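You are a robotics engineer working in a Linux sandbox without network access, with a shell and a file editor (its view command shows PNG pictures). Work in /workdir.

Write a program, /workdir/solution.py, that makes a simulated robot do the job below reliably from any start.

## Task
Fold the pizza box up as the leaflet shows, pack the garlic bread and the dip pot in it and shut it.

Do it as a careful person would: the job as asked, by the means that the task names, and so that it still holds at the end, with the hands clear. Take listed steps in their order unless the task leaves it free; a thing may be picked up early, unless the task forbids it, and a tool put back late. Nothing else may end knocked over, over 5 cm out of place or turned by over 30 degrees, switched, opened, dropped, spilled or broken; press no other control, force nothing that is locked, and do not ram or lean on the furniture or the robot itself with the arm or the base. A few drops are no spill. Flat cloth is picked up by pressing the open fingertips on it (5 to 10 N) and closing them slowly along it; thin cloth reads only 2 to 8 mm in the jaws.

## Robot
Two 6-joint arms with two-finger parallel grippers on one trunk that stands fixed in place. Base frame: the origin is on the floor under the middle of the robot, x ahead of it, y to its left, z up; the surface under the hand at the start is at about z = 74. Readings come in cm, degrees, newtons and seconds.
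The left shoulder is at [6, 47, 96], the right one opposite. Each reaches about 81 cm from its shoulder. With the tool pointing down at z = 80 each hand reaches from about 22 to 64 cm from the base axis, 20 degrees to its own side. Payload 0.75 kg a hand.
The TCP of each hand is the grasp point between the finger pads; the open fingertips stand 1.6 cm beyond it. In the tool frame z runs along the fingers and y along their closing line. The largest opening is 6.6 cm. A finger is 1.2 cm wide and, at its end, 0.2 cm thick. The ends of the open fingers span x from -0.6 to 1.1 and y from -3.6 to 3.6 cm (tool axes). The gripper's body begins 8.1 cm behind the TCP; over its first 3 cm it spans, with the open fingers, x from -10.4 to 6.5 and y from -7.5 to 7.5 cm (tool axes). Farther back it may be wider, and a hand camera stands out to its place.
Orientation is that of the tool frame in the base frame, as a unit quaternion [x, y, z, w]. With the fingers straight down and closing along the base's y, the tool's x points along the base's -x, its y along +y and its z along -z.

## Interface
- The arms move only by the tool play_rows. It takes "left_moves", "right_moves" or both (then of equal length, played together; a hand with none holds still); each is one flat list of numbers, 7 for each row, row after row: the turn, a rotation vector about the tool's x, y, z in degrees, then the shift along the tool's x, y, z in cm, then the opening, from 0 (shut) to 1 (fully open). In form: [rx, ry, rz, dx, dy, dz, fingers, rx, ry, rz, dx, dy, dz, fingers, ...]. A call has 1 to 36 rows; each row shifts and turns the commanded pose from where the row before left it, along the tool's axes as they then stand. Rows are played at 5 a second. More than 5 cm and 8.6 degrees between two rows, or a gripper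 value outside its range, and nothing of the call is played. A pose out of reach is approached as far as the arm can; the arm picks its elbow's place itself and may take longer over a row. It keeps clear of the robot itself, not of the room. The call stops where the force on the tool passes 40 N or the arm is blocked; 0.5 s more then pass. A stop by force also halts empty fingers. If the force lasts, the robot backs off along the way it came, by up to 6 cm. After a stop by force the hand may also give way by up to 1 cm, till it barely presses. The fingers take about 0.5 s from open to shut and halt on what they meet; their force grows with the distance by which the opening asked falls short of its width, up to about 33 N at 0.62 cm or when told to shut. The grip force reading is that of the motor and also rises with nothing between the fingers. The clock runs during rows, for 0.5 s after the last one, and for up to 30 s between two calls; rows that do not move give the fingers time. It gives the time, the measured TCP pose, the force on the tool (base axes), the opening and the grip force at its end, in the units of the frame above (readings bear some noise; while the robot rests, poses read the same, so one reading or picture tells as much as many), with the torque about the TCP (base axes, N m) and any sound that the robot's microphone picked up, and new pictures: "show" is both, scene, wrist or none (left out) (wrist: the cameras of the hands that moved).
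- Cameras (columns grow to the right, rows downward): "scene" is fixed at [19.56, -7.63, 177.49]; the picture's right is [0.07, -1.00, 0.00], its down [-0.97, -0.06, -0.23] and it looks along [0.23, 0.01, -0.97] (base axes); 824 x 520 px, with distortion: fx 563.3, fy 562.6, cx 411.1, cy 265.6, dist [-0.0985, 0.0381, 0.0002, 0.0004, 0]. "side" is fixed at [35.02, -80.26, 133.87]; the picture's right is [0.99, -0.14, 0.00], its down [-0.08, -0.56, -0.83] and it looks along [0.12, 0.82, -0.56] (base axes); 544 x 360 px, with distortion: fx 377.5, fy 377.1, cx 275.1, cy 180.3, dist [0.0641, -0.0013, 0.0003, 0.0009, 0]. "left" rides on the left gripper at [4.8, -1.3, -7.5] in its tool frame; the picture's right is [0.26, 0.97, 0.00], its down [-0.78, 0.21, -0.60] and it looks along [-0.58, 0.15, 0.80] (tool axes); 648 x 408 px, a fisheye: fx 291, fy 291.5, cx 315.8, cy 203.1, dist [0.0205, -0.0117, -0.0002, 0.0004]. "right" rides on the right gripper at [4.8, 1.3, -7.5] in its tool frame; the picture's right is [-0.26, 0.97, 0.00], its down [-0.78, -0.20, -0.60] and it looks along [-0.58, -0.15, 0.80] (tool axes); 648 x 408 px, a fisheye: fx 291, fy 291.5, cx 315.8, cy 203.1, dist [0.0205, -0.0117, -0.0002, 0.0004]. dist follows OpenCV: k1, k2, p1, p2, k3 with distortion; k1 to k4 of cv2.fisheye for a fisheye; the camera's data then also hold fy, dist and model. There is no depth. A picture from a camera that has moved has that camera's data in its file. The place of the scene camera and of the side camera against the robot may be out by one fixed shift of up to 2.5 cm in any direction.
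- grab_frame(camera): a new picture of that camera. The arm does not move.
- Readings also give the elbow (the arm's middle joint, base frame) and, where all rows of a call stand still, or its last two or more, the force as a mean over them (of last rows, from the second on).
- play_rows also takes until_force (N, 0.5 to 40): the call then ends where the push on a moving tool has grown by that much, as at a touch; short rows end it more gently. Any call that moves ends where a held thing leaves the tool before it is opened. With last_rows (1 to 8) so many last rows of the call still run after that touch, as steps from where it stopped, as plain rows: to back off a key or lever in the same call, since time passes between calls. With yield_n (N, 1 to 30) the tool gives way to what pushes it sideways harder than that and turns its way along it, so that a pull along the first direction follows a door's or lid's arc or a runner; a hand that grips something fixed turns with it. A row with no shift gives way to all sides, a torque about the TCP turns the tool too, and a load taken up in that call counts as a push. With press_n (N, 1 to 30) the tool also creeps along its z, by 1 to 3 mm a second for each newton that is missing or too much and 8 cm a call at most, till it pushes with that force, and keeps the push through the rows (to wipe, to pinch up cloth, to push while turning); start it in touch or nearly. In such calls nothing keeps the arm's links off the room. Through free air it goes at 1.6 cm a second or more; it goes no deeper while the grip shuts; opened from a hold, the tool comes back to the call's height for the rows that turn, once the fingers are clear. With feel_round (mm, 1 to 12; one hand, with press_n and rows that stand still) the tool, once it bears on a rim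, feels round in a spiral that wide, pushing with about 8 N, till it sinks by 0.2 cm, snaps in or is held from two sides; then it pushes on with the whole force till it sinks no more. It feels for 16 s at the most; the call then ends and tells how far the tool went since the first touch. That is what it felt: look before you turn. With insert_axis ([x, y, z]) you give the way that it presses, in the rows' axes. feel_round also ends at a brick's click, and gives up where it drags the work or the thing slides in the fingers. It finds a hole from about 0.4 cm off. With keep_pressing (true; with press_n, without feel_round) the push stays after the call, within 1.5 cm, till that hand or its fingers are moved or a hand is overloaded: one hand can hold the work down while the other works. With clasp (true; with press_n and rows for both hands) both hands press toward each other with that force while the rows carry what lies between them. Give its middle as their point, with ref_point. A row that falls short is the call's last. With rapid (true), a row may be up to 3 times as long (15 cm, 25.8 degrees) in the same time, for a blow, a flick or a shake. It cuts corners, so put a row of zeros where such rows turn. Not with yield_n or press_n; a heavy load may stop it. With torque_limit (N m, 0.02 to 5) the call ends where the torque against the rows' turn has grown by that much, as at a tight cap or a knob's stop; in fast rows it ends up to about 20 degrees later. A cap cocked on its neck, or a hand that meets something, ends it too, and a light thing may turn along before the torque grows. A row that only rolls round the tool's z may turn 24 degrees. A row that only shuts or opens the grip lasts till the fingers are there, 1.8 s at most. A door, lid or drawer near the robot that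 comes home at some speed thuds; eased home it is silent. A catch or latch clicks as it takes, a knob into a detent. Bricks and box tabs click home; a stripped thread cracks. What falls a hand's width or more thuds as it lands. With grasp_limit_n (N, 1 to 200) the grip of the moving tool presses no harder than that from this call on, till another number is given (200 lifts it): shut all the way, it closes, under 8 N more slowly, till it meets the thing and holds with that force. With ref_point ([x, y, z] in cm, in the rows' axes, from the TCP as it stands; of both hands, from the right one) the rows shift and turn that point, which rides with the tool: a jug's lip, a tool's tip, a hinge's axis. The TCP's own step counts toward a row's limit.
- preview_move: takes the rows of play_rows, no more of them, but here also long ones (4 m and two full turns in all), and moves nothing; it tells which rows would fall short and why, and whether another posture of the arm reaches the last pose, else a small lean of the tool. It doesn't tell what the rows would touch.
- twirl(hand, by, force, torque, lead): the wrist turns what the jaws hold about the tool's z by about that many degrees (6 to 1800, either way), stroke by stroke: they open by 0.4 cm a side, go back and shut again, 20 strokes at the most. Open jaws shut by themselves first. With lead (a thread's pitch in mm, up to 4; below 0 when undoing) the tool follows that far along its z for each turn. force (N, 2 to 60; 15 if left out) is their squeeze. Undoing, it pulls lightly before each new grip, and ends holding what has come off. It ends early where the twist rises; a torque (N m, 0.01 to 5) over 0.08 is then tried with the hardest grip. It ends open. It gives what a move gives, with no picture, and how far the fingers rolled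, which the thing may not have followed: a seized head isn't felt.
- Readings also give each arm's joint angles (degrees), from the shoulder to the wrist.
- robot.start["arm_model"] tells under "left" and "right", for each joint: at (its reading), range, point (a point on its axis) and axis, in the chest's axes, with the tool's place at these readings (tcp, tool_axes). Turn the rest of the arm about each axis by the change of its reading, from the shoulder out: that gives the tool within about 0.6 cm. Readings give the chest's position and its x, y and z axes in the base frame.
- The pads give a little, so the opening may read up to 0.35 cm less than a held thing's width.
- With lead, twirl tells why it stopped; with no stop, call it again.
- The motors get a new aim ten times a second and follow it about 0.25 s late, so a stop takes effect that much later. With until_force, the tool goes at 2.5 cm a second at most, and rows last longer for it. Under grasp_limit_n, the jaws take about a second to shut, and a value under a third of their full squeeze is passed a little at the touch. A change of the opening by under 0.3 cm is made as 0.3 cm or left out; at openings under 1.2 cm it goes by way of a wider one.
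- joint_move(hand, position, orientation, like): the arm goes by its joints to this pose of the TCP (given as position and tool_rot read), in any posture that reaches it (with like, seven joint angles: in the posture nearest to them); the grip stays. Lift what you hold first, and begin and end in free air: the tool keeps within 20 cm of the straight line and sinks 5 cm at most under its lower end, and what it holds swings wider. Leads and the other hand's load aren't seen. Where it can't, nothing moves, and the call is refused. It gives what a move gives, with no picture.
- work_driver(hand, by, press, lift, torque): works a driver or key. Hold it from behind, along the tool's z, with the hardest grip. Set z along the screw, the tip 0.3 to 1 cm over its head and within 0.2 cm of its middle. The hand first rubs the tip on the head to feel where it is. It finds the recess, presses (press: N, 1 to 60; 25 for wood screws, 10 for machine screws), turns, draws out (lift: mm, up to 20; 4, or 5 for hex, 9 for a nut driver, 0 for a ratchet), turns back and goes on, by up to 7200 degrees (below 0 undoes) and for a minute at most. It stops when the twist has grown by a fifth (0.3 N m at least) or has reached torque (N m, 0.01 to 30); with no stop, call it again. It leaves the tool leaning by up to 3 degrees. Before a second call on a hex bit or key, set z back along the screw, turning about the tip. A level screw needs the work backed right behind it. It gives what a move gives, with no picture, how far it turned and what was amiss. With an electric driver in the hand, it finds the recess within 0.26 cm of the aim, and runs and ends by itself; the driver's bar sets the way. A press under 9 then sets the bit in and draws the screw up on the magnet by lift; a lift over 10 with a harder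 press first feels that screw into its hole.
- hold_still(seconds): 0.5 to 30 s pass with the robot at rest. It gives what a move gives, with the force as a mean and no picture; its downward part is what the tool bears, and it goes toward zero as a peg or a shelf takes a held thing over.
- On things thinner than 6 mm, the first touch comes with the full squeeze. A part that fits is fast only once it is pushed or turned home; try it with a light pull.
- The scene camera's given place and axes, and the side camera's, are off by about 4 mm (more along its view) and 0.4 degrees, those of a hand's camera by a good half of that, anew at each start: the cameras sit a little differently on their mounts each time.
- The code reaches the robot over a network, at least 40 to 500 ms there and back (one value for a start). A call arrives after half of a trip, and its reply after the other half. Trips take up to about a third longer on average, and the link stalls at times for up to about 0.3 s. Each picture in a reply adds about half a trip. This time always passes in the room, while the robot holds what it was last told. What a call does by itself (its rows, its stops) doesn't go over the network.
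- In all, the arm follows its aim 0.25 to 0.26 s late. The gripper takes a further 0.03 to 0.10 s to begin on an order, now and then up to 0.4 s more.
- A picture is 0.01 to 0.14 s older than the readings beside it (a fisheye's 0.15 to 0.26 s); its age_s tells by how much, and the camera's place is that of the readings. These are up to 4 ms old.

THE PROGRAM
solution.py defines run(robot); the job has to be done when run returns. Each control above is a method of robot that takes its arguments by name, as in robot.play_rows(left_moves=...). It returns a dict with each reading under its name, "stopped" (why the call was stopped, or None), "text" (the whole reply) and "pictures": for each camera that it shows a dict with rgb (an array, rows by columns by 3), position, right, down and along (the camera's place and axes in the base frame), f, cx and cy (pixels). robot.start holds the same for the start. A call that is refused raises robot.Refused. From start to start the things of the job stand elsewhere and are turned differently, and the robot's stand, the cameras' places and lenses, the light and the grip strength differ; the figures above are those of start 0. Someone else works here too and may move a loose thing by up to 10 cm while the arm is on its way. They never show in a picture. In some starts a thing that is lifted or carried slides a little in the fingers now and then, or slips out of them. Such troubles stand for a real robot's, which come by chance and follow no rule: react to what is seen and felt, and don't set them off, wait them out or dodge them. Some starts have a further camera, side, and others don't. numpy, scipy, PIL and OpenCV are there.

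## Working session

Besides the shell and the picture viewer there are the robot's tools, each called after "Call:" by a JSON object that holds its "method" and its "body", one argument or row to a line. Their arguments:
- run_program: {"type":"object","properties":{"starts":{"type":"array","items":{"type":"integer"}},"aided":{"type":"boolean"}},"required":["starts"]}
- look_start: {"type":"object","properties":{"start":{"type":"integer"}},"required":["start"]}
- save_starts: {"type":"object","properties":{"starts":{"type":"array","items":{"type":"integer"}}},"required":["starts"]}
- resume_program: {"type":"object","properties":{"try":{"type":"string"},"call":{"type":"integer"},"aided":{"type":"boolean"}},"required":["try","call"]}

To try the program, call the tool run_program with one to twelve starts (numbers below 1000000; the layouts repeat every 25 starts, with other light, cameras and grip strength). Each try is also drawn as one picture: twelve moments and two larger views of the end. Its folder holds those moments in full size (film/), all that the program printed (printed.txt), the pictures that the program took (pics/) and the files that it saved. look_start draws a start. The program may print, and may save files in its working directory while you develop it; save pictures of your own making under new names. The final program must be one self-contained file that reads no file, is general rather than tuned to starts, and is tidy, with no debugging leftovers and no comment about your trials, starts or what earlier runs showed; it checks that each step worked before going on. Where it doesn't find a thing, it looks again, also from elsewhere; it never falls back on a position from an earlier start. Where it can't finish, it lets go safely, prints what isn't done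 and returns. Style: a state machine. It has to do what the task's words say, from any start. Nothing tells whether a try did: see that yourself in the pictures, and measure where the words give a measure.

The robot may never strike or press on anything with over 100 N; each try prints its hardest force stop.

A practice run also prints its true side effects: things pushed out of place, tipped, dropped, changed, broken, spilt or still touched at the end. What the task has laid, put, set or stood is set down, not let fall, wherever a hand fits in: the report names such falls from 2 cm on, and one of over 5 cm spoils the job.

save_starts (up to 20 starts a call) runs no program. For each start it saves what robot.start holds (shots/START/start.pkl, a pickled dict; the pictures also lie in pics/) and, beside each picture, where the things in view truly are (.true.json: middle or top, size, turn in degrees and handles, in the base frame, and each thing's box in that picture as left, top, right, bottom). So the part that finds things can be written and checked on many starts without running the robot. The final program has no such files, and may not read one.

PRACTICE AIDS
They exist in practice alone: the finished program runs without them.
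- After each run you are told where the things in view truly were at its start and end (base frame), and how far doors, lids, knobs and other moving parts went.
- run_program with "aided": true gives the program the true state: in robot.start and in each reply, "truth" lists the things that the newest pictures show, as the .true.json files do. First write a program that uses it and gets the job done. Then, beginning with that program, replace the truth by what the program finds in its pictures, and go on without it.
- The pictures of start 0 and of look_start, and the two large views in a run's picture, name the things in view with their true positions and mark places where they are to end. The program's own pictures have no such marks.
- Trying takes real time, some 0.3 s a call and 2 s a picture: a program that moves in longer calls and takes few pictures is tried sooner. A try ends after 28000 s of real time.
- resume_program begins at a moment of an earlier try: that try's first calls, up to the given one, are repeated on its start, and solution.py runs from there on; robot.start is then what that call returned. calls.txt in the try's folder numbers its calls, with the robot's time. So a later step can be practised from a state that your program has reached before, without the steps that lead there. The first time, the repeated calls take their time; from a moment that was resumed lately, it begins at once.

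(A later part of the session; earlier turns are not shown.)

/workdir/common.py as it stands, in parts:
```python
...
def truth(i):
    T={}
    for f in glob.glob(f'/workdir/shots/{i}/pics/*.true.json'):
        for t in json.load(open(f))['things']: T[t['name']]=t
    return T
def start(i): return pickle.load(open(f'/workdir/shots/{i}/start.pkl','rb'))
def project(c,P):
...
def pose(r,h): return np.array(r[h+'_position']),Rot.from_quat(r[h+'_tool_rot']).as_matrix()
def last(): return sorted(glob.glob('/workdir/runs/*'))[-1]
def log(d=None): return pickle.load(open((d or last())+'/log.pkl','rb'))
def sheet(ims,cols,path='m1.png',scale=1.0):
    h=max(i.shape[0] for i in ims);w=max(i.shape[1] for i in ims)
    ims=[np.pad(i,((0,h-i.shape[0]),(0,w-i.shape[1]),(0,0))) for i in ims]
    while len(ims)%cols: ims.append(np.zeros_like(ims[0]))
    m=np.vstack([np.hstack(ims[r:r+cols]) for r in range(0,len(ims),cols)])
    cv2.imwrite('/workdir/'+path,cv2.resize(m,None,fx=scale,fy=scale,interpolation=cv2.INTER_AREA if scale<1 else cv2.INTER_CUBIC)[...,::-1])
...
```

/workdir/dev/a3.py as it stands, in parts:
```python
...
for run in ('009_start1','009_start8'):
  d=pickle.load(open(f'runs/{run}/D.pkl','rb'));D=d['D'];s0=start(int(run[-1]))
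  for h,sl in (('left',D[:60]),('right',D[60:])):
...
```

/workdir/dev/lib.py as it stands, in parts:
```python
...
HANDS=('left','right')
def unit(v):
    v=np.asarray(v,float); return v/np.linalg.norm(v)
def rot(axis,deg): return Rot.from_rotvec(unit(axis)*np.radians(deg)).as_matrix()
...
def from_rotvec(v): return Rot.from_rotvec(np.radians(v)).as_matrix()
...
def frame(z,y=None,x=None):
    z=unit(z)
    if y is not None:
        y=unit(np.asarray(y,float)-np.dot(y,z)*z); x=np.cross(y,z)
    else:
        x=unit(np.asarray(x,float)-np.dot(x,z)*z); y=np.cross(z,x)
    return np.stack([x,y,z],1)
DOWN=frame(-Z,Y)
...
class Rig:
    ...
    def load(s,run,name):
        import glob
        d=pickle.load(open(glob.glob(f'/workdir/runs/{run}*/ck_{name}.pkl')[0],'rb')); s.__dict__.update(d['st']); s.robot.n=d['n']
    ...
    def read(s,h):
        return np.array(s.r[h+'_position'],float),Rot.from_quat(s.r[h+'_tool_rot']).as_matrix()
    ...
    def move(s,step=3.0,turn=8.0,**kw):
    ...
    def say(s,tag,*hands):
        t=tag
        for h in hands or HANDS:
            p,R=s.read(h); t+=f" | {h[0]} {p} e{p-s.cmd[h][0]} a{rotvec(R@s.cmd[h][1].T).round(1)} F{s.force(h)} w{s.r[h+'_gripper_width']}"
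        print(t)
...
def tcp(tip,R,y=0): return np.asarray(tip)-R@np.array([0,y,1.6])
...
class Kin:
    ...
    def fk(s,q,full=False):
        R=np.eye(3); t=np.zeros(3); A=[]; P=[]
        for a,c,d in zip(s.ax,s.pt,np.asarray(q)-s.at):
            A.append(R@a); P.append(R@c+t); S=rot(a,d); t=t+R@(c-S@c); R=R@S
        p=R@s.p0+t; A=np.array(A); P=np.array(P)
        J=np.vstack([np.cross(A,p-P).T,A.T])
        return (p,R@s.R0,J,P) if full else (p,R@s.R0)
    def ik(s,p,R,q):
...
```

```bash
cd /workdir; cat > dev/fit0.py <<'E'
import sys;sys.path+=['/workdir','/workdir/dev']
from common import *
from lib import *
from scipy.ndimage import map_coordinates
from scipy.optimize import least_squares
HALF=[(0,-19.85),(3.3,-19.85),(3.4,-20.1),(6.9,-20.1),(7,-19.85),(8.7,-19.85),(8.85,-15.2),(9.4,-15.15),(13.2,-15.15),(14.05,-13.5),(14.05,13.2),(13.2,14.8),(9.4,14.8),(9.0,15.2),(11,16.3),(13.1,19.7),(13.1,30.1),(8.8,31.8),(8.75,32.87),(8.1,32.87),(7.2,36.9),(0,36.9)]
def outline(step=0.5):
    P=np.array(HALF+[(-u,v) for u,v in HALF[::-1]],float);pts=[];nr=[]
    for a,b in zip(P[:-1],P[1:]):
        L=np.linalg.norm(b-a)
        if L<1.5: continue
        t=np.arange(0.4,L-0.39,step)/L;d=(b-a)/L
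        pts+=list(a+t[:,None]*(b-a));nr+=[(d[1],-d[0])]*len(t)
    return np.c_[pts,np.zeros(len(pts))],np.c_[nr,np.zeros(len(pts))]
def moved(c,x,about=None):
    S=from_rotvec(x[3:6]);c=dict(c);about=c['position'] if about is None else about
    c['position']=about+S@(c['position']-about)+x[:3]
    for k in('right','down','along'): c[k]=S@c[k]
    return c
def fitcam(c,o,B,x=np.zeros(6),ranges=(30,20,12,8,5,3,3)):
    im=cv2.GaussianBlur(c['rgb'].astype(np.float32),(0,0),0.8);s=im.sum(2)+20;ch=(im[...,0]-im[...,2])/s
    P,N=outline();P=o+P@B.T;N=N@B.T
    P[:,2]+=np.where(((c['position']-P)*N).sum(1)>0,0,0.3)
    for r in ranges:
        cc=moved(c,x);a=project(cc,P);t=project(cc,P+0.05*np.cross(Z,N))-a;t/=np.linalg.norm(t,axis=1)[:,None];n=np.c_[t[:,1],-t[:,0]]
        n*=np.sign(((project(cc,P+0.05*N)-a)*n).sum(1))[:,None]
        k=np.arange(-r-4,r+4.01,.5);q=a[:,None]+k[None,:,None]*n[:,None]
        C=map_coordinates(ch,[q[...,1],q[...,0]],order=1,cval=np.nan);I=map_coordinates(s,[q[...,1],q[...,0]],order=1,cval=0)
        G=C[:,5:-11]-C[:,11:-5];G[(I[:,16:]<0.55*I[:,:-16])|(C[:,:-16]<.09)]=0;G=np.nan_to_num(G)
        j=G.argmax(1);ok=(G.max(1)>0.05)&(j>0)&(j<G.shape[1]-1);i=np.arange(len(j));jj=np.clip(j,1,G.shape[1]-2)
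        sub=0.5*(G[i,jj-1]-G[i,jj+1])/(G[i,jj-1]-2*G[i,jj]+G[i,jj+1]-1e-9)
        m=a+(k[8:-8][j]+.5*sub)[:,None]*n
        f=lambda x:np.r_[((project(moved(c,x),P[ok])-m[ok])*n[ok]).sum(1),x[:3]/2,x[3:]/8]
        x=least_squares(f,x,loss='cauchy',f_scale=max(0.7,r/6)).x
    e=f(x)[:-6]
    return x,(np.abs(e)<1.5).sum(),ok.sum(),np.median(np.abs(e))
def trueframe(T):
    T={t['name']:t for t in T} if isinstance(T,list) else T
    loc={'back wall':(0,9.65),'front wall':(0,-9.65),'inner wall':(0,-15.24),'lid':(0,14.55),'lid flap':(0,32.87),'left side':(-9.17,0),'right side':(9.17,0),'wall top':(0,-14.55),'left lid wing':(-8.7,23.72),'right lid wing':(8.7,23.72),'left back ear':(-11.67,9.32),'right back ear':(11.67,9.32),'left front ear':(-11.67,-9.32),'right front ear':(11.67,-9.32)}
    a=[(0,0)];b=[T['pizza box']['centre'][:2]]
    for k,v in loc.items():
        if 'pizza box '+k in T: a.append(v);b.append(T['pizza box '+k]['pivot'][:2])
    a=np.array(a)@[1,1j];b=np.array(b)@[1,1j];w=np.sum((b-b.mean())*np.conj(a-a.mean()));w/=abs(w);o=b.mean()-w*a.mean()
    return np.array([o.real,o.imag,74.0]),rot(Z,np.degrees(np.angle(w)))
if __name__=='__main__':
  acc=0;cnt=0;out=[]
  for run in ('009_start1','009_start8'):
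    o,B=trueframe(truth(int(run[-1])))
    for e in log('runs/'+run):
        c=e['pic'];h=e['cam'];p,R=pose(e['r'],h)
        best=max((fitcam(c,o,B,np.r_[0,0,0,d]) for d in [np.zeros(3)]+[s*4*c[k] for s in(1,-1) for k in('right','down')]),key=lambda r:r[1])
        x=best[0];tip=p+R[:,2]*1.6;dt=x[:3]+from_rotvec(x[3:])@(tip-c['position'])+c['position']-tip
        print(run[-1],h[0],np.array(e['r'][h+'_joint angles'])[[0,1,3,4,5,6]].round(),'tip',dt,'rot',x[3:],'tool',(x[3:]@R).round(1),best[1:3],round(best[3],2))
        out.append((run,h,e['r'],c,x,best[1:]))
  pickle.dump(out,open('fit9.pkl','wb'))
E
python3 dev/fit0.py
```

```text
1 l [ 53.   6. 126. -10.  39.  83.] tip [ 0.06 -0.5  -0.04] rot [-1.    0.71  2.01] tool [ 0.3  0.8 -2.2] (np.int64(87), np.int64(103)) 0.3
1 l [ 40.  33.  98.  73.  39. -41.] tip [-0.68 -0.62  1.42] rot [0.61 0.16 5.09] tool [-1.9 -3.2 -3.5] (np.int64(90), np.int64(94)) 0.32
1 l [47. 28. 98.  3. 24. 49.] tip [ 0.81  0.42 -0.19] rot [-2.02  1.06  1.58] tool [ 1.3  0.4 -2.4] (np.int64(67), np.int64(73)) 0.23
1 l [ 56.   2. 133. -46.  31.  12.] tip [-0.04 -0.04  0.12] rot [-0.92  0.98  2.47] tool [ 0.7  0.6 -2.7] (np.int64(167), np.int64(171)) 0.26
1 l [55. 45. 53. 10. 66. 59.] tip [ 0.96 -0.65 -0.08] rot [-0.01  2.71  1.85] tool [-0.3  2.  -2.6] (np.int64(120), np.int64(134)) 0.46
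1 l [ 36.  36.  70.  37.  40. -86.] tip [0.32 0.39 0.77] rot [-2.25  1.27  1.33] tool [-0.5 -1.6 -2.4] (np.int64(89), np.int64(91)) 0.17
1 l [ 13.  17. 118.  90.  33. -38.] tip [ 1.21  0.03 -0.98] rot [-1.63 -1.38  1.74] tool [ 1.8 -1.9 -0.9] (np.int64(33), np.int64(33)) 0.07
1 l [ 46.   7. 122.  29.  24. -76.] tip [0.22 0.22 0.24] rot [-1.99  1.56  1.77] tool [ 0.2 -1.6 -2.7] (np.int64(142), np.int64(154)) 0.27
1 l [ 52.  45.  64.  18.  46. -69.] tip [-0.36  0.07  0.43] rot [-2.34  0.97  1.97] tool [-0.9 -1.9 -2.4] (np.int64(86), np.int64(89)) 0.25
1 l [ 39.  44.  71.  52.  48. -52.] tip [ 0.39 -0.13  0.91] rot [-1.5   1.39  1.91] tool [ 0.5 -1.6 -2.2] (np.int64(90), np.int64(93)) 0.19
1 l [44. 61. 26. 18. 82. 56.] tip [0.09 0.24 0.46] rot [-1.05  1.39  1.34] tool [ 0.9  1.1 -1.7] (np.int64(65), np.int64(67)) 0.22
1 l [ 42.  47.  65.  13.  58. -52.] tip [ 0.11 -0.43  0.06] rot [-1.88  1.53  1.59] tool [ 1.1 -1.8 -1.9] (np.int64(100), np.int64(109)) 0.17
1 r [ 50.  24. 109. -35.  33.  88.] tip [-0.17  0.49  0.14] rot [-0.8  -2.08  2.54] tool [-0.8 -1.9 -2.7] (np.int64(88), np.int64(88)) 0.26
1 r [ 48.  45.  62. -13.  76. -24.] tip [ 0.49  0.52 -0.05] rot [-1.55 -1.1   0.82] tool [ 1.6  1.1 -0.8] (np.int64(123), np.int64(133)) 0.52
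1 r [ 41.  54.  44.   9.  84. -44.] tip [ 0.39  0.3  -0.45] rot [-1.57 -1.04  0.57] tool [ 1.2  1.5 -0.5] (np.int64(150), np.int64(166)) 0.3
1 r [  20.   25.  112.   78.   41. -106.] tip [-0.58  0.23 -0.42] rot [-1.81 -0.9   1.73] tool [-0.1  1.7 -2.1] (np.int64(179), np.int64(191)) 0.37
1 r [  32.   12.  132.   98.   14. -157.] tip [-0.54  0.26 -0.12] rot [-1.89 -0.78  1.6 ] tool [-0.4  1.  -2.4] (np.int64(193), np.int64(198)) 0.38
1 r [  42.   35.   88.   46.   21. -106.] tip [-0.6  -0.25  0.19] rot [-1.93 -1.65  0.26] tool [ 0.3  1.8 -1.8] (np.int64(107), np.int64(111)) 0.33
1 r [64. 30. 86. -7. 52. 36.] tip [ 0.08 -0.18 -0.14] rot [ 0.03 -2.31  1.8 ] tool [ 0.7 -1.9 -2.1] (np.int64(143), np.int64(165)) 0.27
1 r [ 35.   9. 122.  37.  17. -99.] tip [-0.3   0.36 -0.05] rot [-1.6  -1.34  1.3 ] tool [ 0.2  0.9 -2.3] (np.int64(168), np.int64(185)) 0.4
1 r [ 20.  27. 110.  54.  52. -79.] tip [-0.29  0.02 -0.38] rot [-1.82 -0.53  1.43] tool [ 0.7  2.  -1.2] (np.int64(178), np.int64(178)) 0.24
1 r [ 38.  54.  50.   8.  81. -44.] tip [ 0.26  0.33 -0.35] rot [-1.72 -1.32  0.51] tool [ 1.6  1.6 -0.3] (np.int64(142), np.int64(150)) 0.38
1 r [  41.   17.  115.   83.   28. -148.] tip [-0.64 -0.38 -0.45] rot [-1.54 -1.54  1.32] tool [-0.7  1.  -2.2] (np.int64(163), np.int64(168)) 0.38
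1 r [ 34.  20. 106.  29.  46. -26.] tip [ 0.04  0.09 -0.27] rot [-1.66 -1.65  1.86] tool [ 1.8  0.6 -2.3] (np.int64(156), np.int64(161)) 0.37
8 l [ 53.   6. 126. -10.  40.  83.] tip [-0.38 -0.2  -0.17] rot [-1.38  0.21  6.27] tool [ 0.3 -0.  -6.4] (np.int64(102), np.int64(110)) 0.32
8 l [ 40.  33.  98.  73.  39. -40.] tip [-0.28  0.46  0.02] rot [0.09 3.06 5.81] tool [-0.8 -2.2 -6.1] (np.int64(120), np.int64(122)) 0.36
8 l [47. 29. 98.  2. 24. 50.] tip [ 0.24 -0.04 -0.18] rot [-1.97  2.11  6.08] tool [-0.2 -0.4 -6.7] (np.int64(109), np.int64(113)) 0.38
8 l [ 56.   2. 133. -47.  31.  13.] tip [-0.09 -0.02 -0.12] rot [-3.38  0.43  5.3 ] tool [-0.1 -0.2 -6.3] (np.int64(207), np.int64(216)) 0.33
8 l [55. 45. 53.  9. 66. 59.] tip [-0.32  0.22 -0.18] rot [-1.01  1.25  5.57] tool [ 0.9 -0.4 -5.7] (np.int64(152), np.int64(164)) 0.32
8 l [ 36.  36.  70.  37.  40. -86.] tip [0.94 0.68 0.67] rot [-1.99  3.82  4.29] tool [-0.3 -0.4 -6.1] (np.int64(117), np.int64(125)) 0.28
8 l [ 13.  17. 118.  90.  33. -38.] tip [-0.77  0.03 -0.51] rot [-1.64 -0.34  4.26] tool [ 1.  -3.3 -3.1] (np.int64(66), np.int64(69)) 0.28
8 l [ 46.   6. 123.  28.  24. -75.] tip [0.29 0.12 0.05] rot [-1.83  1.98  5.15] tool [-0.9 -0.6 -5.7] (np.int64(169), np.int64(183)) 0.43
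8 l [ 52.  45.  64.  18.  46. -69.] tip [0.18 0.27 0.25] rot [-1.43  2.05  5.72] tool [-1.2 -0.4 -6.1] (np.int64(112), np.int64(126)) 0.42
8 l [ 39.  44.  71.  52.  48. -52.] tip [-0.38  0.72  0.48] rot [-0.13  2.52  6.08] tool [-2.  -1.7 -6. ] (np.int64(122), np.int64(131)) 0.41
8 l [44. 61. 26. 18. 82. 56.] tip [ 0.37 -0.08 -0.28] rot [0.01 2.69 5.94] tool [ 0.3  0.5 -6.5] (np.int64(112), np.int64(125)) 0.26
8 l [ 42.  48.  64.  12.  59. -51.] tip [0.35 0.17 0.06] rot [-1.06  1.44  6.25] tool [-0.2 -1.1 -6.4] (np.int64(127), np.int64(136)) 0.36
8 r [ 50.  24. 109. -35.  33.  88.] tip [0.35 0.37 0.4 ] rot [-2.34  1.89  0.37] tool [ 2.3  1.5 -1.3] (np.int64(101), np.int64(104)) 0.24
8 r [ 48.  44.  64. -13.  75. -24.] tip [ 0.21 -0.28  0.27] rot [-0.95  1.59  2.16] tool [-1.   0.9 -2.5] (np.int64(146), np.int64(157)) 0.33
8 r [ 41.  53.  44.   9.  84. -44.] tip [ 0.28 -0.15  0.36] rot [-0.14  0.93  2.55] tool [-1.1  0.6 -2.4] (np.int64(122), np.int64(133)) 0.31
8 r [  20.   25.  111.   77.   42. -105.] tip [ 0.78 -0.27  0.05] rot [ 0.46 -1.35  1.7 ] tool [-0.7 -0.6 -2. ] (np.int64(193), np.int64(195)) 0.35
8 r [  32.   12.  132.   97.   14. -156.] tip [ 0.21 -0.49  0.45] rot [-0.75 -0.7   1.38] tool [-0.2  0.1 -1.7] (np.int64(182), np.int64(189)) 0.21
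8 r [  42.   35.   86.   45.   22. -105.] tip [-1.   -0.6   1.56] rot [-3.18 -1.18 -0.77] tool [-0.1  3.3 -1.2] (np.int64(89), np.int64(92)) 0.28
8 r [64. 29. 86. -6. 53. 36.] tip [ 0.04 -0.37 -0.38] rot [-1.07 -0.36  1.43] tool [ 0.7  0.3 -1.6] (np.int64(167), np.int64(198)) 0.35
8 r [  35.    9.  121.   39.   18. -102.] tip [ 0.13 -0.42  0.42] rot [-1.1  -0.31  1.64] tool [-0.7  0.3 -1.9] (np.int64(178), np.int64(187)) 0.37
8 r [ 20.  27. 110.  54.  52. -79.] tip [0.15 0.23 0.21] rot [ 0.79 -1.68  1.36] tool [ 0.1 -0.6 -2.2] (np.int64(157), np.int64(166)) 0.26
8 r [ 38.  54.  49.   8.  82. -45.] tip [ 0.4  -0.22  0.22] rot [0.29 1.26 2.55] tool [-1.4  0.3 -2.5] (np.int64(133), np.int64(144)) 0.31
8 r [  40.   17.  115.   83.   29. -148.] tip [ 0.65 -0.92  0.03] rot [ 0.55 -1.07  1.71] tool [-0.1 -1.  -1.8] (np.int64(123), np.int64(123)) 0.21
8 r [ 34.  20. 106.  29.  47. -27.] tip [ 0.12 -0.19  0.08] rot [ 0.27 -0.4   1.78] tool [-0.4  0.1 -1.8] (np.int64(162), np.int64(172)) 0.27
```

```bash
cd /workdir; python3 - <<'E'
s=open('dev/fit0.py').read()
s=s.replace("    return x,(np.abs(e)<1.5).sum(),ok.sum(),np.median(np.abs(e))","    fitcam.last=(P[ok],m[ok],n[ok],N[ok],np.where(ok)[0],e)\n    return x,int((np.abs(e)<1.5).sum()),int(ok.sum()),np.median(np.abs(e))")
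open('dev/fit0.py','w').write(s)
E
cat > dev/a4.py <<'E'
from fit0 import *
out=pickle.load(open('fit9.pkl','rb'))
P0,N0=outline(); seg=np.r_[0,np.cumsum((np.linalg.norm(np.diff(N0,axis=0),axis=1)>1e-6)|(np.linalg.norm(np.diff(P0,axis=0),axis=1)>.6))]
key=[(round(abs(P0[seg==s][:,0].mean()),0),round(P0[seg==s][:,1].mean(),0)) for s in range(seg.max()+1)];keys=sorted(set(key));sid=np.array([keys.index(key[s]) for s in seg])
D=[]
for run,h,r,c,x,_ in out:
    o,B=trueframe(truth(int(run[-1])));fitcam(c,o,B,x,(3,3));P,m,n,N,i,e=fitcam.last;k=np.abs(e)<2.5
    D.append(dict(run=run,h=h,r=r,c=c,x=x,P=P[k],m=m[k],n=n[k],N=N[k],s=sid[i[k]]))
# outline refinement, cameras free
off=np.zeros(len(keys))
def res(d,x,off): return ((project(moved(d['c'],x),d['P']+off[d['s']][:,None]*d['N'])-d['m'])*d['n']).sum(1)
M={run:pickle.load(open(f'runs/{run}/D.pkl','rb'))['model'] for run in('009_start1','009_start8')}
G={}
for d in D:
    K=Kin(M[d['run']][d['h']]);p,R=pose(d['r'],d['h']);q,_=K.ik(p,R,np.array(d['r'][d['h']+'_joint angles'])[K.k]);_,_,J,Pj=K.fk(q,True)
    ms=[(Pj[1]+Pj[2])/2,(Pj[2]+Pj[4])/2,p-11*R[:,2]];w=[.8,.7,.9];tau=np.zeros(6)
    for mm,ww,up in zip(ms,w,(2,3,6)):
        for j in range(up): tau[j]+=np.cross(mm-Pj[j],-Z*ww*9.8)@J[3:,j]/100
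    d.update(J=J,p=p,R=R,tau=tau,q=q);G.setdefault((d['run'],d['h']),[]).append(d)
def xcam(d,a):
    dq=a[:6]+a[12:18]*d['tau']+a[18:24]*np.tanh(d['tau']/0.1)
    t=d['J']@np.radians(dq);w=t[3:];c=d['c']['position']
    return np.r_[t[:3]+np.cross(w,c-d['p'])+d['R']@a[6:9],np.degrees(w)+d['R']@a[9:12]]
def solve(ds,mask,off):
    pri=np.r_[[1.5]*5,4,[.25]*3,[.3]*3,[.3]*6,[.6]*6]
    f=lambda a:np.r_[np.concatenate([res(d,xcam(d,a*mask),off) for d in ds])/4,a/pri]
    a=least_squares(f,np.zeros(24),loss='soft_l1').x*mask
    return a
for it in range(3):
    A={k:solve(ds,np.ones(24),off) for k,ds in G.items()}
    off=least_squares(lambda off:np.r_[np.concatenate([res(d,xcam(d,A[k]),off) for k,ds in G.items() for d in ds]),off],off,loss='soft_l1').x
print({k:round(float(v),2) for k,v in zip([(int(a),int(b)) for a,b in keys],off)})
for k,ds in G.items():
  for name,mask in (('off',np.r_[np.ones(12),np.zeros(12)]),('sag',np.r_[np.ones(18),np.zeros(6)]),('all',np.ones(24))):
    a=solve(ds,mask,off);e=[np.sqrt(np.mean(res(d,xcam(d,a),off)**2)) for d in ds]
    print(k,name,'rms %.2f max %.2f'%(np.mean(e),np.max(e)),a[:6],a[6:12],a[[13,14,15,16]],a[[19,20,21,22]])
  tips=np.array([(lambda x:x[:3]+np.cross(np.radians(x[3:]),d['p']+1.6*d['R'][:,2]-d['c']['position']))(xcam(d,a*np.r_[np.ones(6),np.zeros(6),np.ones(12)])) for d in ds]);print('   tip',tips.mean(0),tips.std(0))
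E
python3 dev/a4.py
```

```text
{(2, -20): 0.12, (3, 37): 0.11, (4, 37): 0.13, (5, -20): 0.17, (8, -20): 0.13, (8, 35): 0.04, (9, -18): -0.03, (9, -17): -0.06, (10, 16): -0.0, (11, -15): 0.2, (11, 15): 0.15, (11, 31): 0.42, (12, 18): -0.15, (13, 25): -0.26, (14, -14): -0.21, (14, 0): -0.01, (14, 14): -0.23}
('009_start1', 'left') off rms 1.05 max 3.68 [-0.5  -0.19 -0.1   1.99  0.2   0.48] [-0.38  0.01  0.29 -0.07 -0.15  0.  ] [0. 0. 0. 0.] [0. 0. 0. 0.]
('009_start1', 'left') sag rms 1.03 max 3.69 [-0.51 -0.53  0.12  2.01  0.16  0.44] [-0.4   0.02  0.37 -0.04 -0.12  0.  ] [ 0.02 -0.01  0.12  0.02] [0. 0. 0. 0.]
('009_start1', 'left') all rms 1.03 max 3.71 [-0.5  -0.45  0.09  2.02  0.17  0.45] [-0.41  0.02  0.37 -0.04 -0.12  0.  ] [ 0.02 -0.01  0.03  0.  ] [-0.07  0.01  0.06  0.01]
   tip [0.1  0.02 0.44] [0.21 0.14 0.2 ]
('009_start1', 'right') off rms 0.59 max 0.84 [ 0.55  0.17  0.11 -2.06 -0.6   0.04] [-0.2   0.05 -0.06  0.14  0.08 -0.01] [0. 0. 0. 0.] [0. 0. 0. 0.]
('009_start1', 'right') sag rms 0.56 max 0.64 [ 0.6   0.05 -0.12 -2.13 -0.7   0.1 ] [-0.18  0.   -0.01  0.11  0.07 -0.  ] [-0.    0.12 -0.2   0.03] [0. 0. 0. 0.]
('009_start1', 'right') all rms 0.55 max 0.63 [ 0.6   0.02 -0.08 -2.13 -0.69  0.11] [-0.18  0.01 -0.01  0.11  0.06 -0.01] [ 0.    0.11 -0.18 -0.21] [ 0.   -0.01 -0.    0.07]
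   tip [-0.13 -0.   -0.29] [0.27 0.15 0.2 ]
('009_start8', 'left') off rms 0.58 max 0.71 [-0.31  0.05  0.08  1.09 -0.5   4.98] [ 0.19  0.21 -0.08 -0.19 -0.22 -0.04] [0. 0. 0. 0.] [0. 0. 0. 0.]
('009_start8', 'left') sag rms 0.56 max 0.70 [-0.31 -0.3   0.24  1.09 -0.57  4.96] [ 0.16  0.21 -0.   -0.19 -0.17 -0.04] [ 0.02  0.02 -0.02  0.  ] [0. 0. 0. 0.]
('009_start8', 'left') all rms 0.55 max 0.66 [-0.31 -0.25  0.21  1.11 -0.57  4.97] [ 0.16  0.21 -0.01 -0.18 -0.17 -0.04] [ 0.02  0.01 -0.12 -0.02] [-0.04  0.03  0.07  0.01]
   tip [0.14 0.04 0.08] [0.16 0.14 0.08]
('009_start8', 'right') off rms 0.80 max 2.83 [-0.56  0.11  0.06  0.73  0.47 -2.96] [-0.01 -0.17 -0.16 -0.05 -0.06  0.  ] [0. 0. 0. 0.] [0. 0. 0. 0.]
('009_start8', 'right') sag rms 0.76 max 2.74 [-0.51  0.17 -0.18  0.68  0.43 -2.9 ] [-0.01 -0.18 -0.15 -0.04 -0.04  0.  ] [-0.02  0.09 -0.26  0.05] [0. 0. 0. 0.]
('009_start8', 'right') all rms 0.76 max 2.73 [-0.51  0.16 -0.16  0.68  0.44 -2.9 ] [-0.01 -0.18 -0.15 -0.05 -0.04  0.  ] [-0.01  0.09 -0.18 -0.03] [ 0.02 -0.03 -0.03  0.02]
   tip [ 0.09 -0.28 -0.07] [0.08 0.11 0.1 ]
```

```bash
cd /workdir
cat > dev/e3.py <<'E'
def run(robot):
    g=Rig(robot); g.truth={t['name']:t for t in robot.start['truth']}
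    rng=np.random.default_rng(1); D=[]
    K={h:Kin(robot.start['arm_model'][h]) for h in HANDS}
    def rec(t,h): D.append(dict(t=t,h=h,r={k:v for k,v in g.r.items() if k not in('pictures','text','truth')},cmd=dict(g.cmd)))
    for h,sg in (('left',1),('right',-1)):
        p=np.array([30,sg*45,105.]); g.r=robot.joint_move(hand=h,position=list(p),orientation=[0,1,0,0]); g.cmd[h]=(p,DOWN); g.say('jm',h)
    print(g.r['text'][-200:])
    for h,sg in (('left',1),('right',-1)):
        g.move(step=4,**{h:[([36,sg*15,100],DOWN,0)]})
        for i in range(12):
            q0=np.array(g.r[h+'_joint angles'])[K[h].k]
            while True:
                z=unit([rng.uniform(-.2,.7),-sg*rng.uniform(-.1,1.2),-1]); R=frame(z,x=rot(Z,-sg*rng.uniform(-20,110))@-X)
                p=np.array([rng.uniform(32,50),sg*rng.uniform(-12,25),rng.uniform(82,84)])
                q,e=K[h].ik(p,R,q0)
                if e<.01 and q[2]>25 and q[4]>15 and abs(q[5])<170: break
            g.move(step=4,**{h:[(p,R)]}); rec('go',h)
            for j in range(4):
                q=q+rng.choice([-1,1],6)*np.array([1.5,2.5,2,3,3,3]) if j%2==0 else 2*qq-q+0*q if False else q+(qq-q)
                if j%2==0: qq=K[h].ik(p,R,q)[0]
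                g.move(step=1,turn=3,**{h:[K[h].fk(q)]+[(None,None)]*2}); rec('free',h)
            if i%3==0:
                g.move(step=2,**{h:[(tcp([p[0],p[1],75],R),R)]})
                for j in range(4):
                    g.move(step=.5,**{h:[(g.cmd[h][0]-.75*Z,None)]+[(None,None)]*2}); rec('press',h)
                g.move(step=2,**{h:[(p,R)]})
        g.move(step=4,**{h:[([36,sg*15,100],DOWN,0),([30,sg*45,105.],DOWN)]})
    pickle.dump(dict(D=D,model=robot.start['arm_model']),open('D.pkl','wb'))
E
cat dev/lib.py dev/e3.py > solution.py
```

```text
(no output)
```

Call:
{"method": "run_program", "body": {
  "starts": [9],
  "aided": true
}}

```text
start 9: the program ran to its end; ended at 322 s after 174 calls; force stops 1, the hardest at 40 N; side effects: none; picture: runs/010_start9/film.png
truly, at the start (base frame, cm): pizza box middle [42.1, -0.1, 74.1], turned 7.0 degrees; garlic bread middle [64.8, 45.7, 75.2], turned 167.0 degrees; pizza box inside top [42.1, 0.0, 74.3], turned 7.0 degrees; dip pot middle [50.8, -39.4, 75.1], turned 18.0 degrees; pizza box back wall middle [40.6, 11.9, 74.1], turned to -0.0 degrees (shut 90.0, open 0.0); pizza box lid middle [39.2, 23.4, 74.1], turned to 0.0 degrees (shut 90.0, open 0.0); pizza box left back ear middle [29.1, 10.4, 74.1], turned to 0.0 degrees (shut 90.0, open 0.0); pizza box left lid wing middle [28.6, 22.4, 74.1], turned to 0.0 degrees (shut 90.0, open 0.0); pizza box right back ear middle [52.1, 13.3, 74.1], turned to 0.0 degrees (shut 90.0, open 0.0); pizza box right lid wing middle [49.7, 25.0, 74.1], turned to 0.0 degrees (shut 90.0, open 0.0); pizza box lid flap middle [37.8, 34.5, 74.1], turned to 0.0 degrees (shut 90.0, open 0.0); pizza box left front ear middle [32.1, -13.7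, 74.1], turned to -0.0 degrees (shut 90.0, open 0.0); pizza box left side middle [30.6, -1.6, 74.1], turned to 0.0 degrees (shut 90.0, open 0.0); pizza box front wall middle [43.6, -12.2, 74.1], turned to -0.0 degrees (shut 90.0, open 0.0); pizza box wall top middle [44.0, -14.9, 74.1], turned to -0.0 degrees (shut 90.0, open 0.0); pizza box right side middle [53.7, 1.3, 74.1], turned to 0.0 degrees (shut 90.0, open 0.0)
truly, at the end (base frame, cm): pizza box middle [43.6, -0.4, 74.2], turned 8.0 degrees; garlic bread middle [64.8, 45.7, 75.2], turned 167.0 degrees; pizza box inside top [43.6, -0.2, 74.3], turned 8.0 degrees; dip pot middle [50.8, -39.4, 75.1], turned 18.0 degrees; pizza box lid flap middle [38.6, 34.1, 74.1], turned to 0.0 degrees (shut 90.0, open 0.0); pizza box left lid wing middle [29.6, 21.9, 74.2], turned to 0.0 degrees (shut 90.0, open 0.0); pizza box lid middle [40.2, 23.1, 74.1], turned to 0.0 degrees (shut 90.0, open 0.0); pizza box right lid wing middle [50.7, 25.0, 74.2], turned to 0.0 degrees (shut 90.0, open 0.0)
truly, parts that move: pizza box back wall turns from 90 (shut) to 0 (open) degrees: -0 at the start, -0 to -0 on the way, -0 at the end; pizza box lid turns from 90 (shut) to 0 (open) degrees: 0 at the start, 0 to 0.1 on the way, 0 at the end; pizza box left back ear turns from 90 (shut) to 0 (open) degrees: 0 at the start, 0 to 0 on the way, 0 at the end; pizza box left lid wing turns from 90 (shut) to 0 (open) degrees: 0 at the start, 0 to 0 on the way, 0 at the end; pizza box right back ear turns from 90 (shut) to 0 (open) degrees: 0 at the start, 0 to 0.1 on the way, 0.1 at the end; pizza box right lid wing turns from 90 (shut) to 0 (open) degrees: 0 at the start, 0 to 0 on the way, 0 at the end; pizza box lid flap turns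 from 90 (shut) to 0 (open) degrees: 0 at the start, 0 to 0 on the way, 0 at the end; pizza box left front ear turns from 90 (shut) to 0 (open) degrees: -0 at the start, -0 to -0 on the way, 0 at the end
jm | l [ 30.39  44.86 104.49] e[ 0.39 -0.14 -0.51] a[ 0.1  0.9 -0.1] F[12.2 -3.   3.1] w6.59
jm | r [ 30.19 -44.82 104.55] e[ 0.19  0.18 -0.45] a[-0.2  1.3  0. ] F[11.8  1.8  6.4] w6.59
right_joint angles: [5.2, -21.1, 0.0, 114.2, 0.0, 88.2, 5.2]
right_elbow: [0.8, -47.5, 126.1]
chest position: [-0.0, 0.02, 95.98]
chest axes: [[1.0, -0.0001, 0.0], [0.0001, 1.0, 0.0], [0.0, 0.0, 1.0]]
  STOP stopped in row 4 (right hand): the force on the tool passed its limit at 40 N (the readings are from after the stop); the commanded pose is now the me
```

```bash
cd /workdir; cat > dev/a3.py <<'E'
import sys;sys.path+=['/workdir','/workdir/dev']
from common import *
from lib import *
from scipy.optimize import least_squares
d=pickle.load(open(last()+'/D.pkl','rb'));D=d['D']
def grav(K,q):
    p,R,J,Pj=K.fk(q,True);ms=[(Pj[1]+Pj[2])/2,(Pj[2]+Pj[4])/2,p-11*R[:,2]];w=[.8,.7,.9];tau=np.zeros(6)
    for mm,ww,up in zip(ms,w,(2,3,6)):
        for j in range(up): tau[j]+=np.cross(mm-Pj[j],-Z*ww*9.8)@J[3:,j]/100
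    return tau
for h in HANDS:
    K=Kin(d['model'][h]);rows=[];prev=None
    for e in D:
        if e['h']!=h: continue
        qr=np.array(e['r'][h+'_joint angles'])[K.k];p,R=pose(e['r'],h)
        qm,_=K.ik(p,R,qr);qc,_=K.ik(*e['cmd'][h],qr);J=K.fk(qm,True)[2].copy();J[:3]/=100
        if prev is not None and e['t']!='go': rows.append((e['t'],qc-qm,np.sign(qc-prev),grav(K,qm),J,np.r_[e['r'][h+'_mean force'],e['r'][h+'_torque']]))
        prev=qc
    F=[r for r in rows if r[0]=='free'];E,S,G=[np.array([r[k] for r in F]) for k in(1,2,3)]
    for j in range(6):
        A=np.c_[S[:,j],S[:,j]*np.abs(G[:,j]),G[:,j],np.ones(len(E))];a=np.linalg.lstsq(A,E[:,j],rcond=1e-4)[0]
        print(h,j,'lag,lag*g,g,1',a.round(3),'sd %.2f'%(E[:,j]-A@a).std(),'g %.1f..%.1f'%(G[:,j].min(),G[:,j].max()))
    E=np.array([r[1] for r in rows]);G=np.array([r[3] for r in rows]);T=np.array([r[4].T@r[5] for r in rows]);T3=np.array([r[4][:3].T@r[5][:3] for r in rows])
    for j in range(6):
        A=np.c_[np.radians(E[:,j]),G[:,j],np.ones(len(E))];a=np.linalg.lstsq(A,T[:,j],rcond=1e-4)[0];print('   Kp',j,a,'sd %.2f of %.2f'%((T[:,j]-A@a).std(),T[:,j].std()))
    for r in [r for r in rows if r[0]=='press'][:8]: print(r[1],r[5],r[4].T@r[5])
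E
python3 dev/a3.py
```

```text
left 0 lag,lag*g,g,1 [ 0.15  0.    0.   -0.06] sd 0.08 g 0.0..0.0
left 1 lag,lag*g,g,1 [ 0.43  0.09 -0.17 -0.07] sd 0.13 g 5.2..9.5
left 2 lag,lag*g,g,1 [ 0.47 -0.03 -0.09 -0.06] sd 0.26 g 2.0..3.9
left 3 lag,lag*g,g,1 [ 0.09  0.48 -1.02  0.05] sd 0.32 g -0.4..0.3
left 4 lag,lag*g,g,1 [ 0.3   0.04 -0.42 -0.04] sd 0.22 g -0.6..0.4
left 5 lag,lag*g,g,1 [ 0.24  0.   -0.   -0.17] sd 0.34 g -0.0..0.0
   Kp 0 [17.89  0.    0.02] sd 0.94 of 0.94
   Kp 1 [-148.94   -0.51    0.74] sd 1.91 of 4.59
   Kp 2 [-327.07   -0.66    0.42] sd 1.87 of 3.01
   Kp 3 [6.23 0.22 0.01] sd 0.34 of 0.34
   Kp 4 [-109.24   -0.38   -0.02] sd 1.98 of 2.17
   Kp 5 [-3.43  0.01  0.02] sd 0.10 of 0.11
[-0.06 -0.01 -0.44  0.15 -0.25 -0.33] [-6.5   5.45  9.03 -0.09  0.22 -0.31] [ 1.   -3.71 -0.14  0.04  1.51 -0.03]
[-0.04  0.79 -0.7  -0.29 -0.28 -0.46] [-12.06  11.71  18.41   1.22   0.66  -0.19] [ 0.78 -6.67  0.53 -0.32  2.04  0.16]
[ 0.03  1.4  -0.32  0.05 -0.43 -1.71] [-13.18  12.65  23.87   1.96   0.91   0.  ] [ 0.7  -9.21 -0.33 -0.2   2.08  0.34]
[ 0.04  2.22 -0.46 -0.28 -0.43 -1.87] [-14.67  13.78  29.5    2.29   1.13   0.07] [  0.83 -12.08  -1.39   0.05   2.4    0.49]
[ 0.07  0.4   0.07 -0.1  -0.48  0.34] [-1.    1.77 11.95  0.54  0.33  0.16] [-0.38 -5.27 -2.05 -0.13  0.23  0.05]
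[ 0.06  1.27 -0.03  0.01 -0.59  0.22] [-7.16  8.92 20.88  0.54  0.29  0.19] [-0.45 -8.17 -1.01 -0.1   1.28  0.07]
[-0.    2.1  -0.08  0.23 -0.57  0.01] [-9.83 11.93 26.67  0.59  0.3   0.19] [ -0.43 -10.47  -1.15  -0.13   1.57   0.05]
[ 0.07  2.88 -0.06  0.05 -0.53  0.27] [-13.04  15.99  32.84   0.67   0.32   0.24] [ -0.63 -12.76  -0.97  -0.15   2.05   0.07]
right 0 lag,lag*g,g,1 [ 0.13  0.    0.   -0.05] sd 0.10 g 0.0..0.0
right 1 lag,lag*g,g,1 [0.66 0.06 0.05 1.65] sd 0.98 g 5.8..9.3
right 2 lag,lag*g,g,1 [ 0.25  0.04  0.07 -0.17] sd 0.27 g 2.6..4.0
right 3 lag,lag*g,g,1 [ 0.22 -0.3  -1.94  0.47] sd 0.90 g -0.5..0.2
right 4 lag,lag*g,g,1 [ 0.16  0.5   0.4  -0.64] sd 0.46 g -0.4..0.4
right 5 lag,lag*g,g,1 [   0.1     0.58 1719.04   -0.21] sd 0.82 g -0.0..0.0
   Kp 0 [-93.08   0.     0.08] sd 1.02 of 1.05
   Kp 1 [-60.09   0.31  -0.4 ] sd 3.07 of 3.39
   Kp 2 [-324.      0.82   -2.14] sd 1.88 of 3.12
   Kp 3 [-0.38  0.37  0.03] sd 0.35 of 0.36
   Kp 4 [43.03  0.89  0.75] sd 2.12 of 2.15
   Kp 5 [-0.24 51.94  0.  ] sd 0.08 of 0.08
[ 0.09  0.29  0.14 -1.03  0.34  1.12] [-1.3  -2.08 10.14  0.13  0.36  0.11] [-0.26 -4.01 -1.35 -0.06  0.42  0.05]
[ 0.08  1.26 -0.1  -0.61  0.14  0.86] [-8.79 -8.46 20.74  0.03  0.32  0.03] [-0.48 -6.9   0.19  0.14  0.95  0.06]
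[ 0.05  2.23 -0.3  -0.56 -0.14  1.05] [-13.29 -12.39  28.57  -0.03   0.31   0.05] [-0.59 -9.33  0.74  0.18  1.36  0.01]
[ 0.01  3.09 -0.11 -1.47 -0.24  2.41] [-14.27 -15.06  34.29   0.04   0.31   0.23] [ -1.11 -11.66   0.22   0.05   1.93  -0.09]
[-0.23  3.42  0.2   1.34 -0.71 -0.79] [ 1.67  1.48  5.48 -0.29  0.27  0.24] [ 0.01 -3.39 -2.13  0.32 -0.2  -0.06]
[-0.16  3.33 -0.01  1.26 -0.71 -0.75] [-6.07 -5.59  5.23 -0.3   0.27  0.24] [ 0.97 -1.39  1.07 -0.    1.76 -0.06]
[-0.14  3.33 -0.13  1.29 -0.75 -0.73] [-7.88 -7.17  5.49 -0.3   0.3   0.26] [ 1.24 -1.01  1.77 -0.05  2.23 -0.07]
[-0.14  3.15 -0.12  1.38 -0.87 -0.92] [-15.95 -14.55   5.82  -0.29   0.25   0.19] [ 2.16  0.98  4.99 -0.37  4.17 -0.03]
```

```bash
cd /workdir; cat > dev/a5.py <<'E'
from fit0 import *
ims=[]
for h in HANDS:
    A=np.array([start(i)['pictures'][h]['rgb'] for i in range(40)]).astype(np.float32)
    m=np.median(A,0).astype(np.uint8)
    s=start(0);c=s['pictures'][h];p,R=pose(s,h)
    print(h,(c['position']-p)@R,[np.round(c[k]@R,4).tolist() for k in('right','down','along')])
    for im in (m,A[0].astype(np.uint8)):
        im=cv2.resize(gam(im[90:270,170:490],.55),None,fx=3,fy=3,interpolation=cv2.INTER_CUBIC)
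        for P,col in (((0.6,3.3,1.6),(255,0,0)),((-0.6,3.3,1.6),(0,255,0)),((0.6,-3.3,1.6),(255,0,0)),((-0.6,-3.3,1.6),(0,255,0))):
            q=(project(c,p+R@P)[0]-[170,90]+.5)*3;cv2.circle(im,tuple(q.astype(int)),3,col,-1)
        ims.append(im)
sheet(ims,2)
E
python3 dev/a5.py
```

```text
left [ 4.83 -1.32 -7.49] [[0.2574, 0.9663, -0.0035], [-0.7762, 0.2048, -0.5962], [-0.5754, 0.1562, 0.8028]]
right [ 4.79  1.26 -7.49] [[-0.2544, 0.9671, -0.0028], [-0.7764, -0.2059, -0.5958], [-0.5768, -0.1493, 0.8032]]
```

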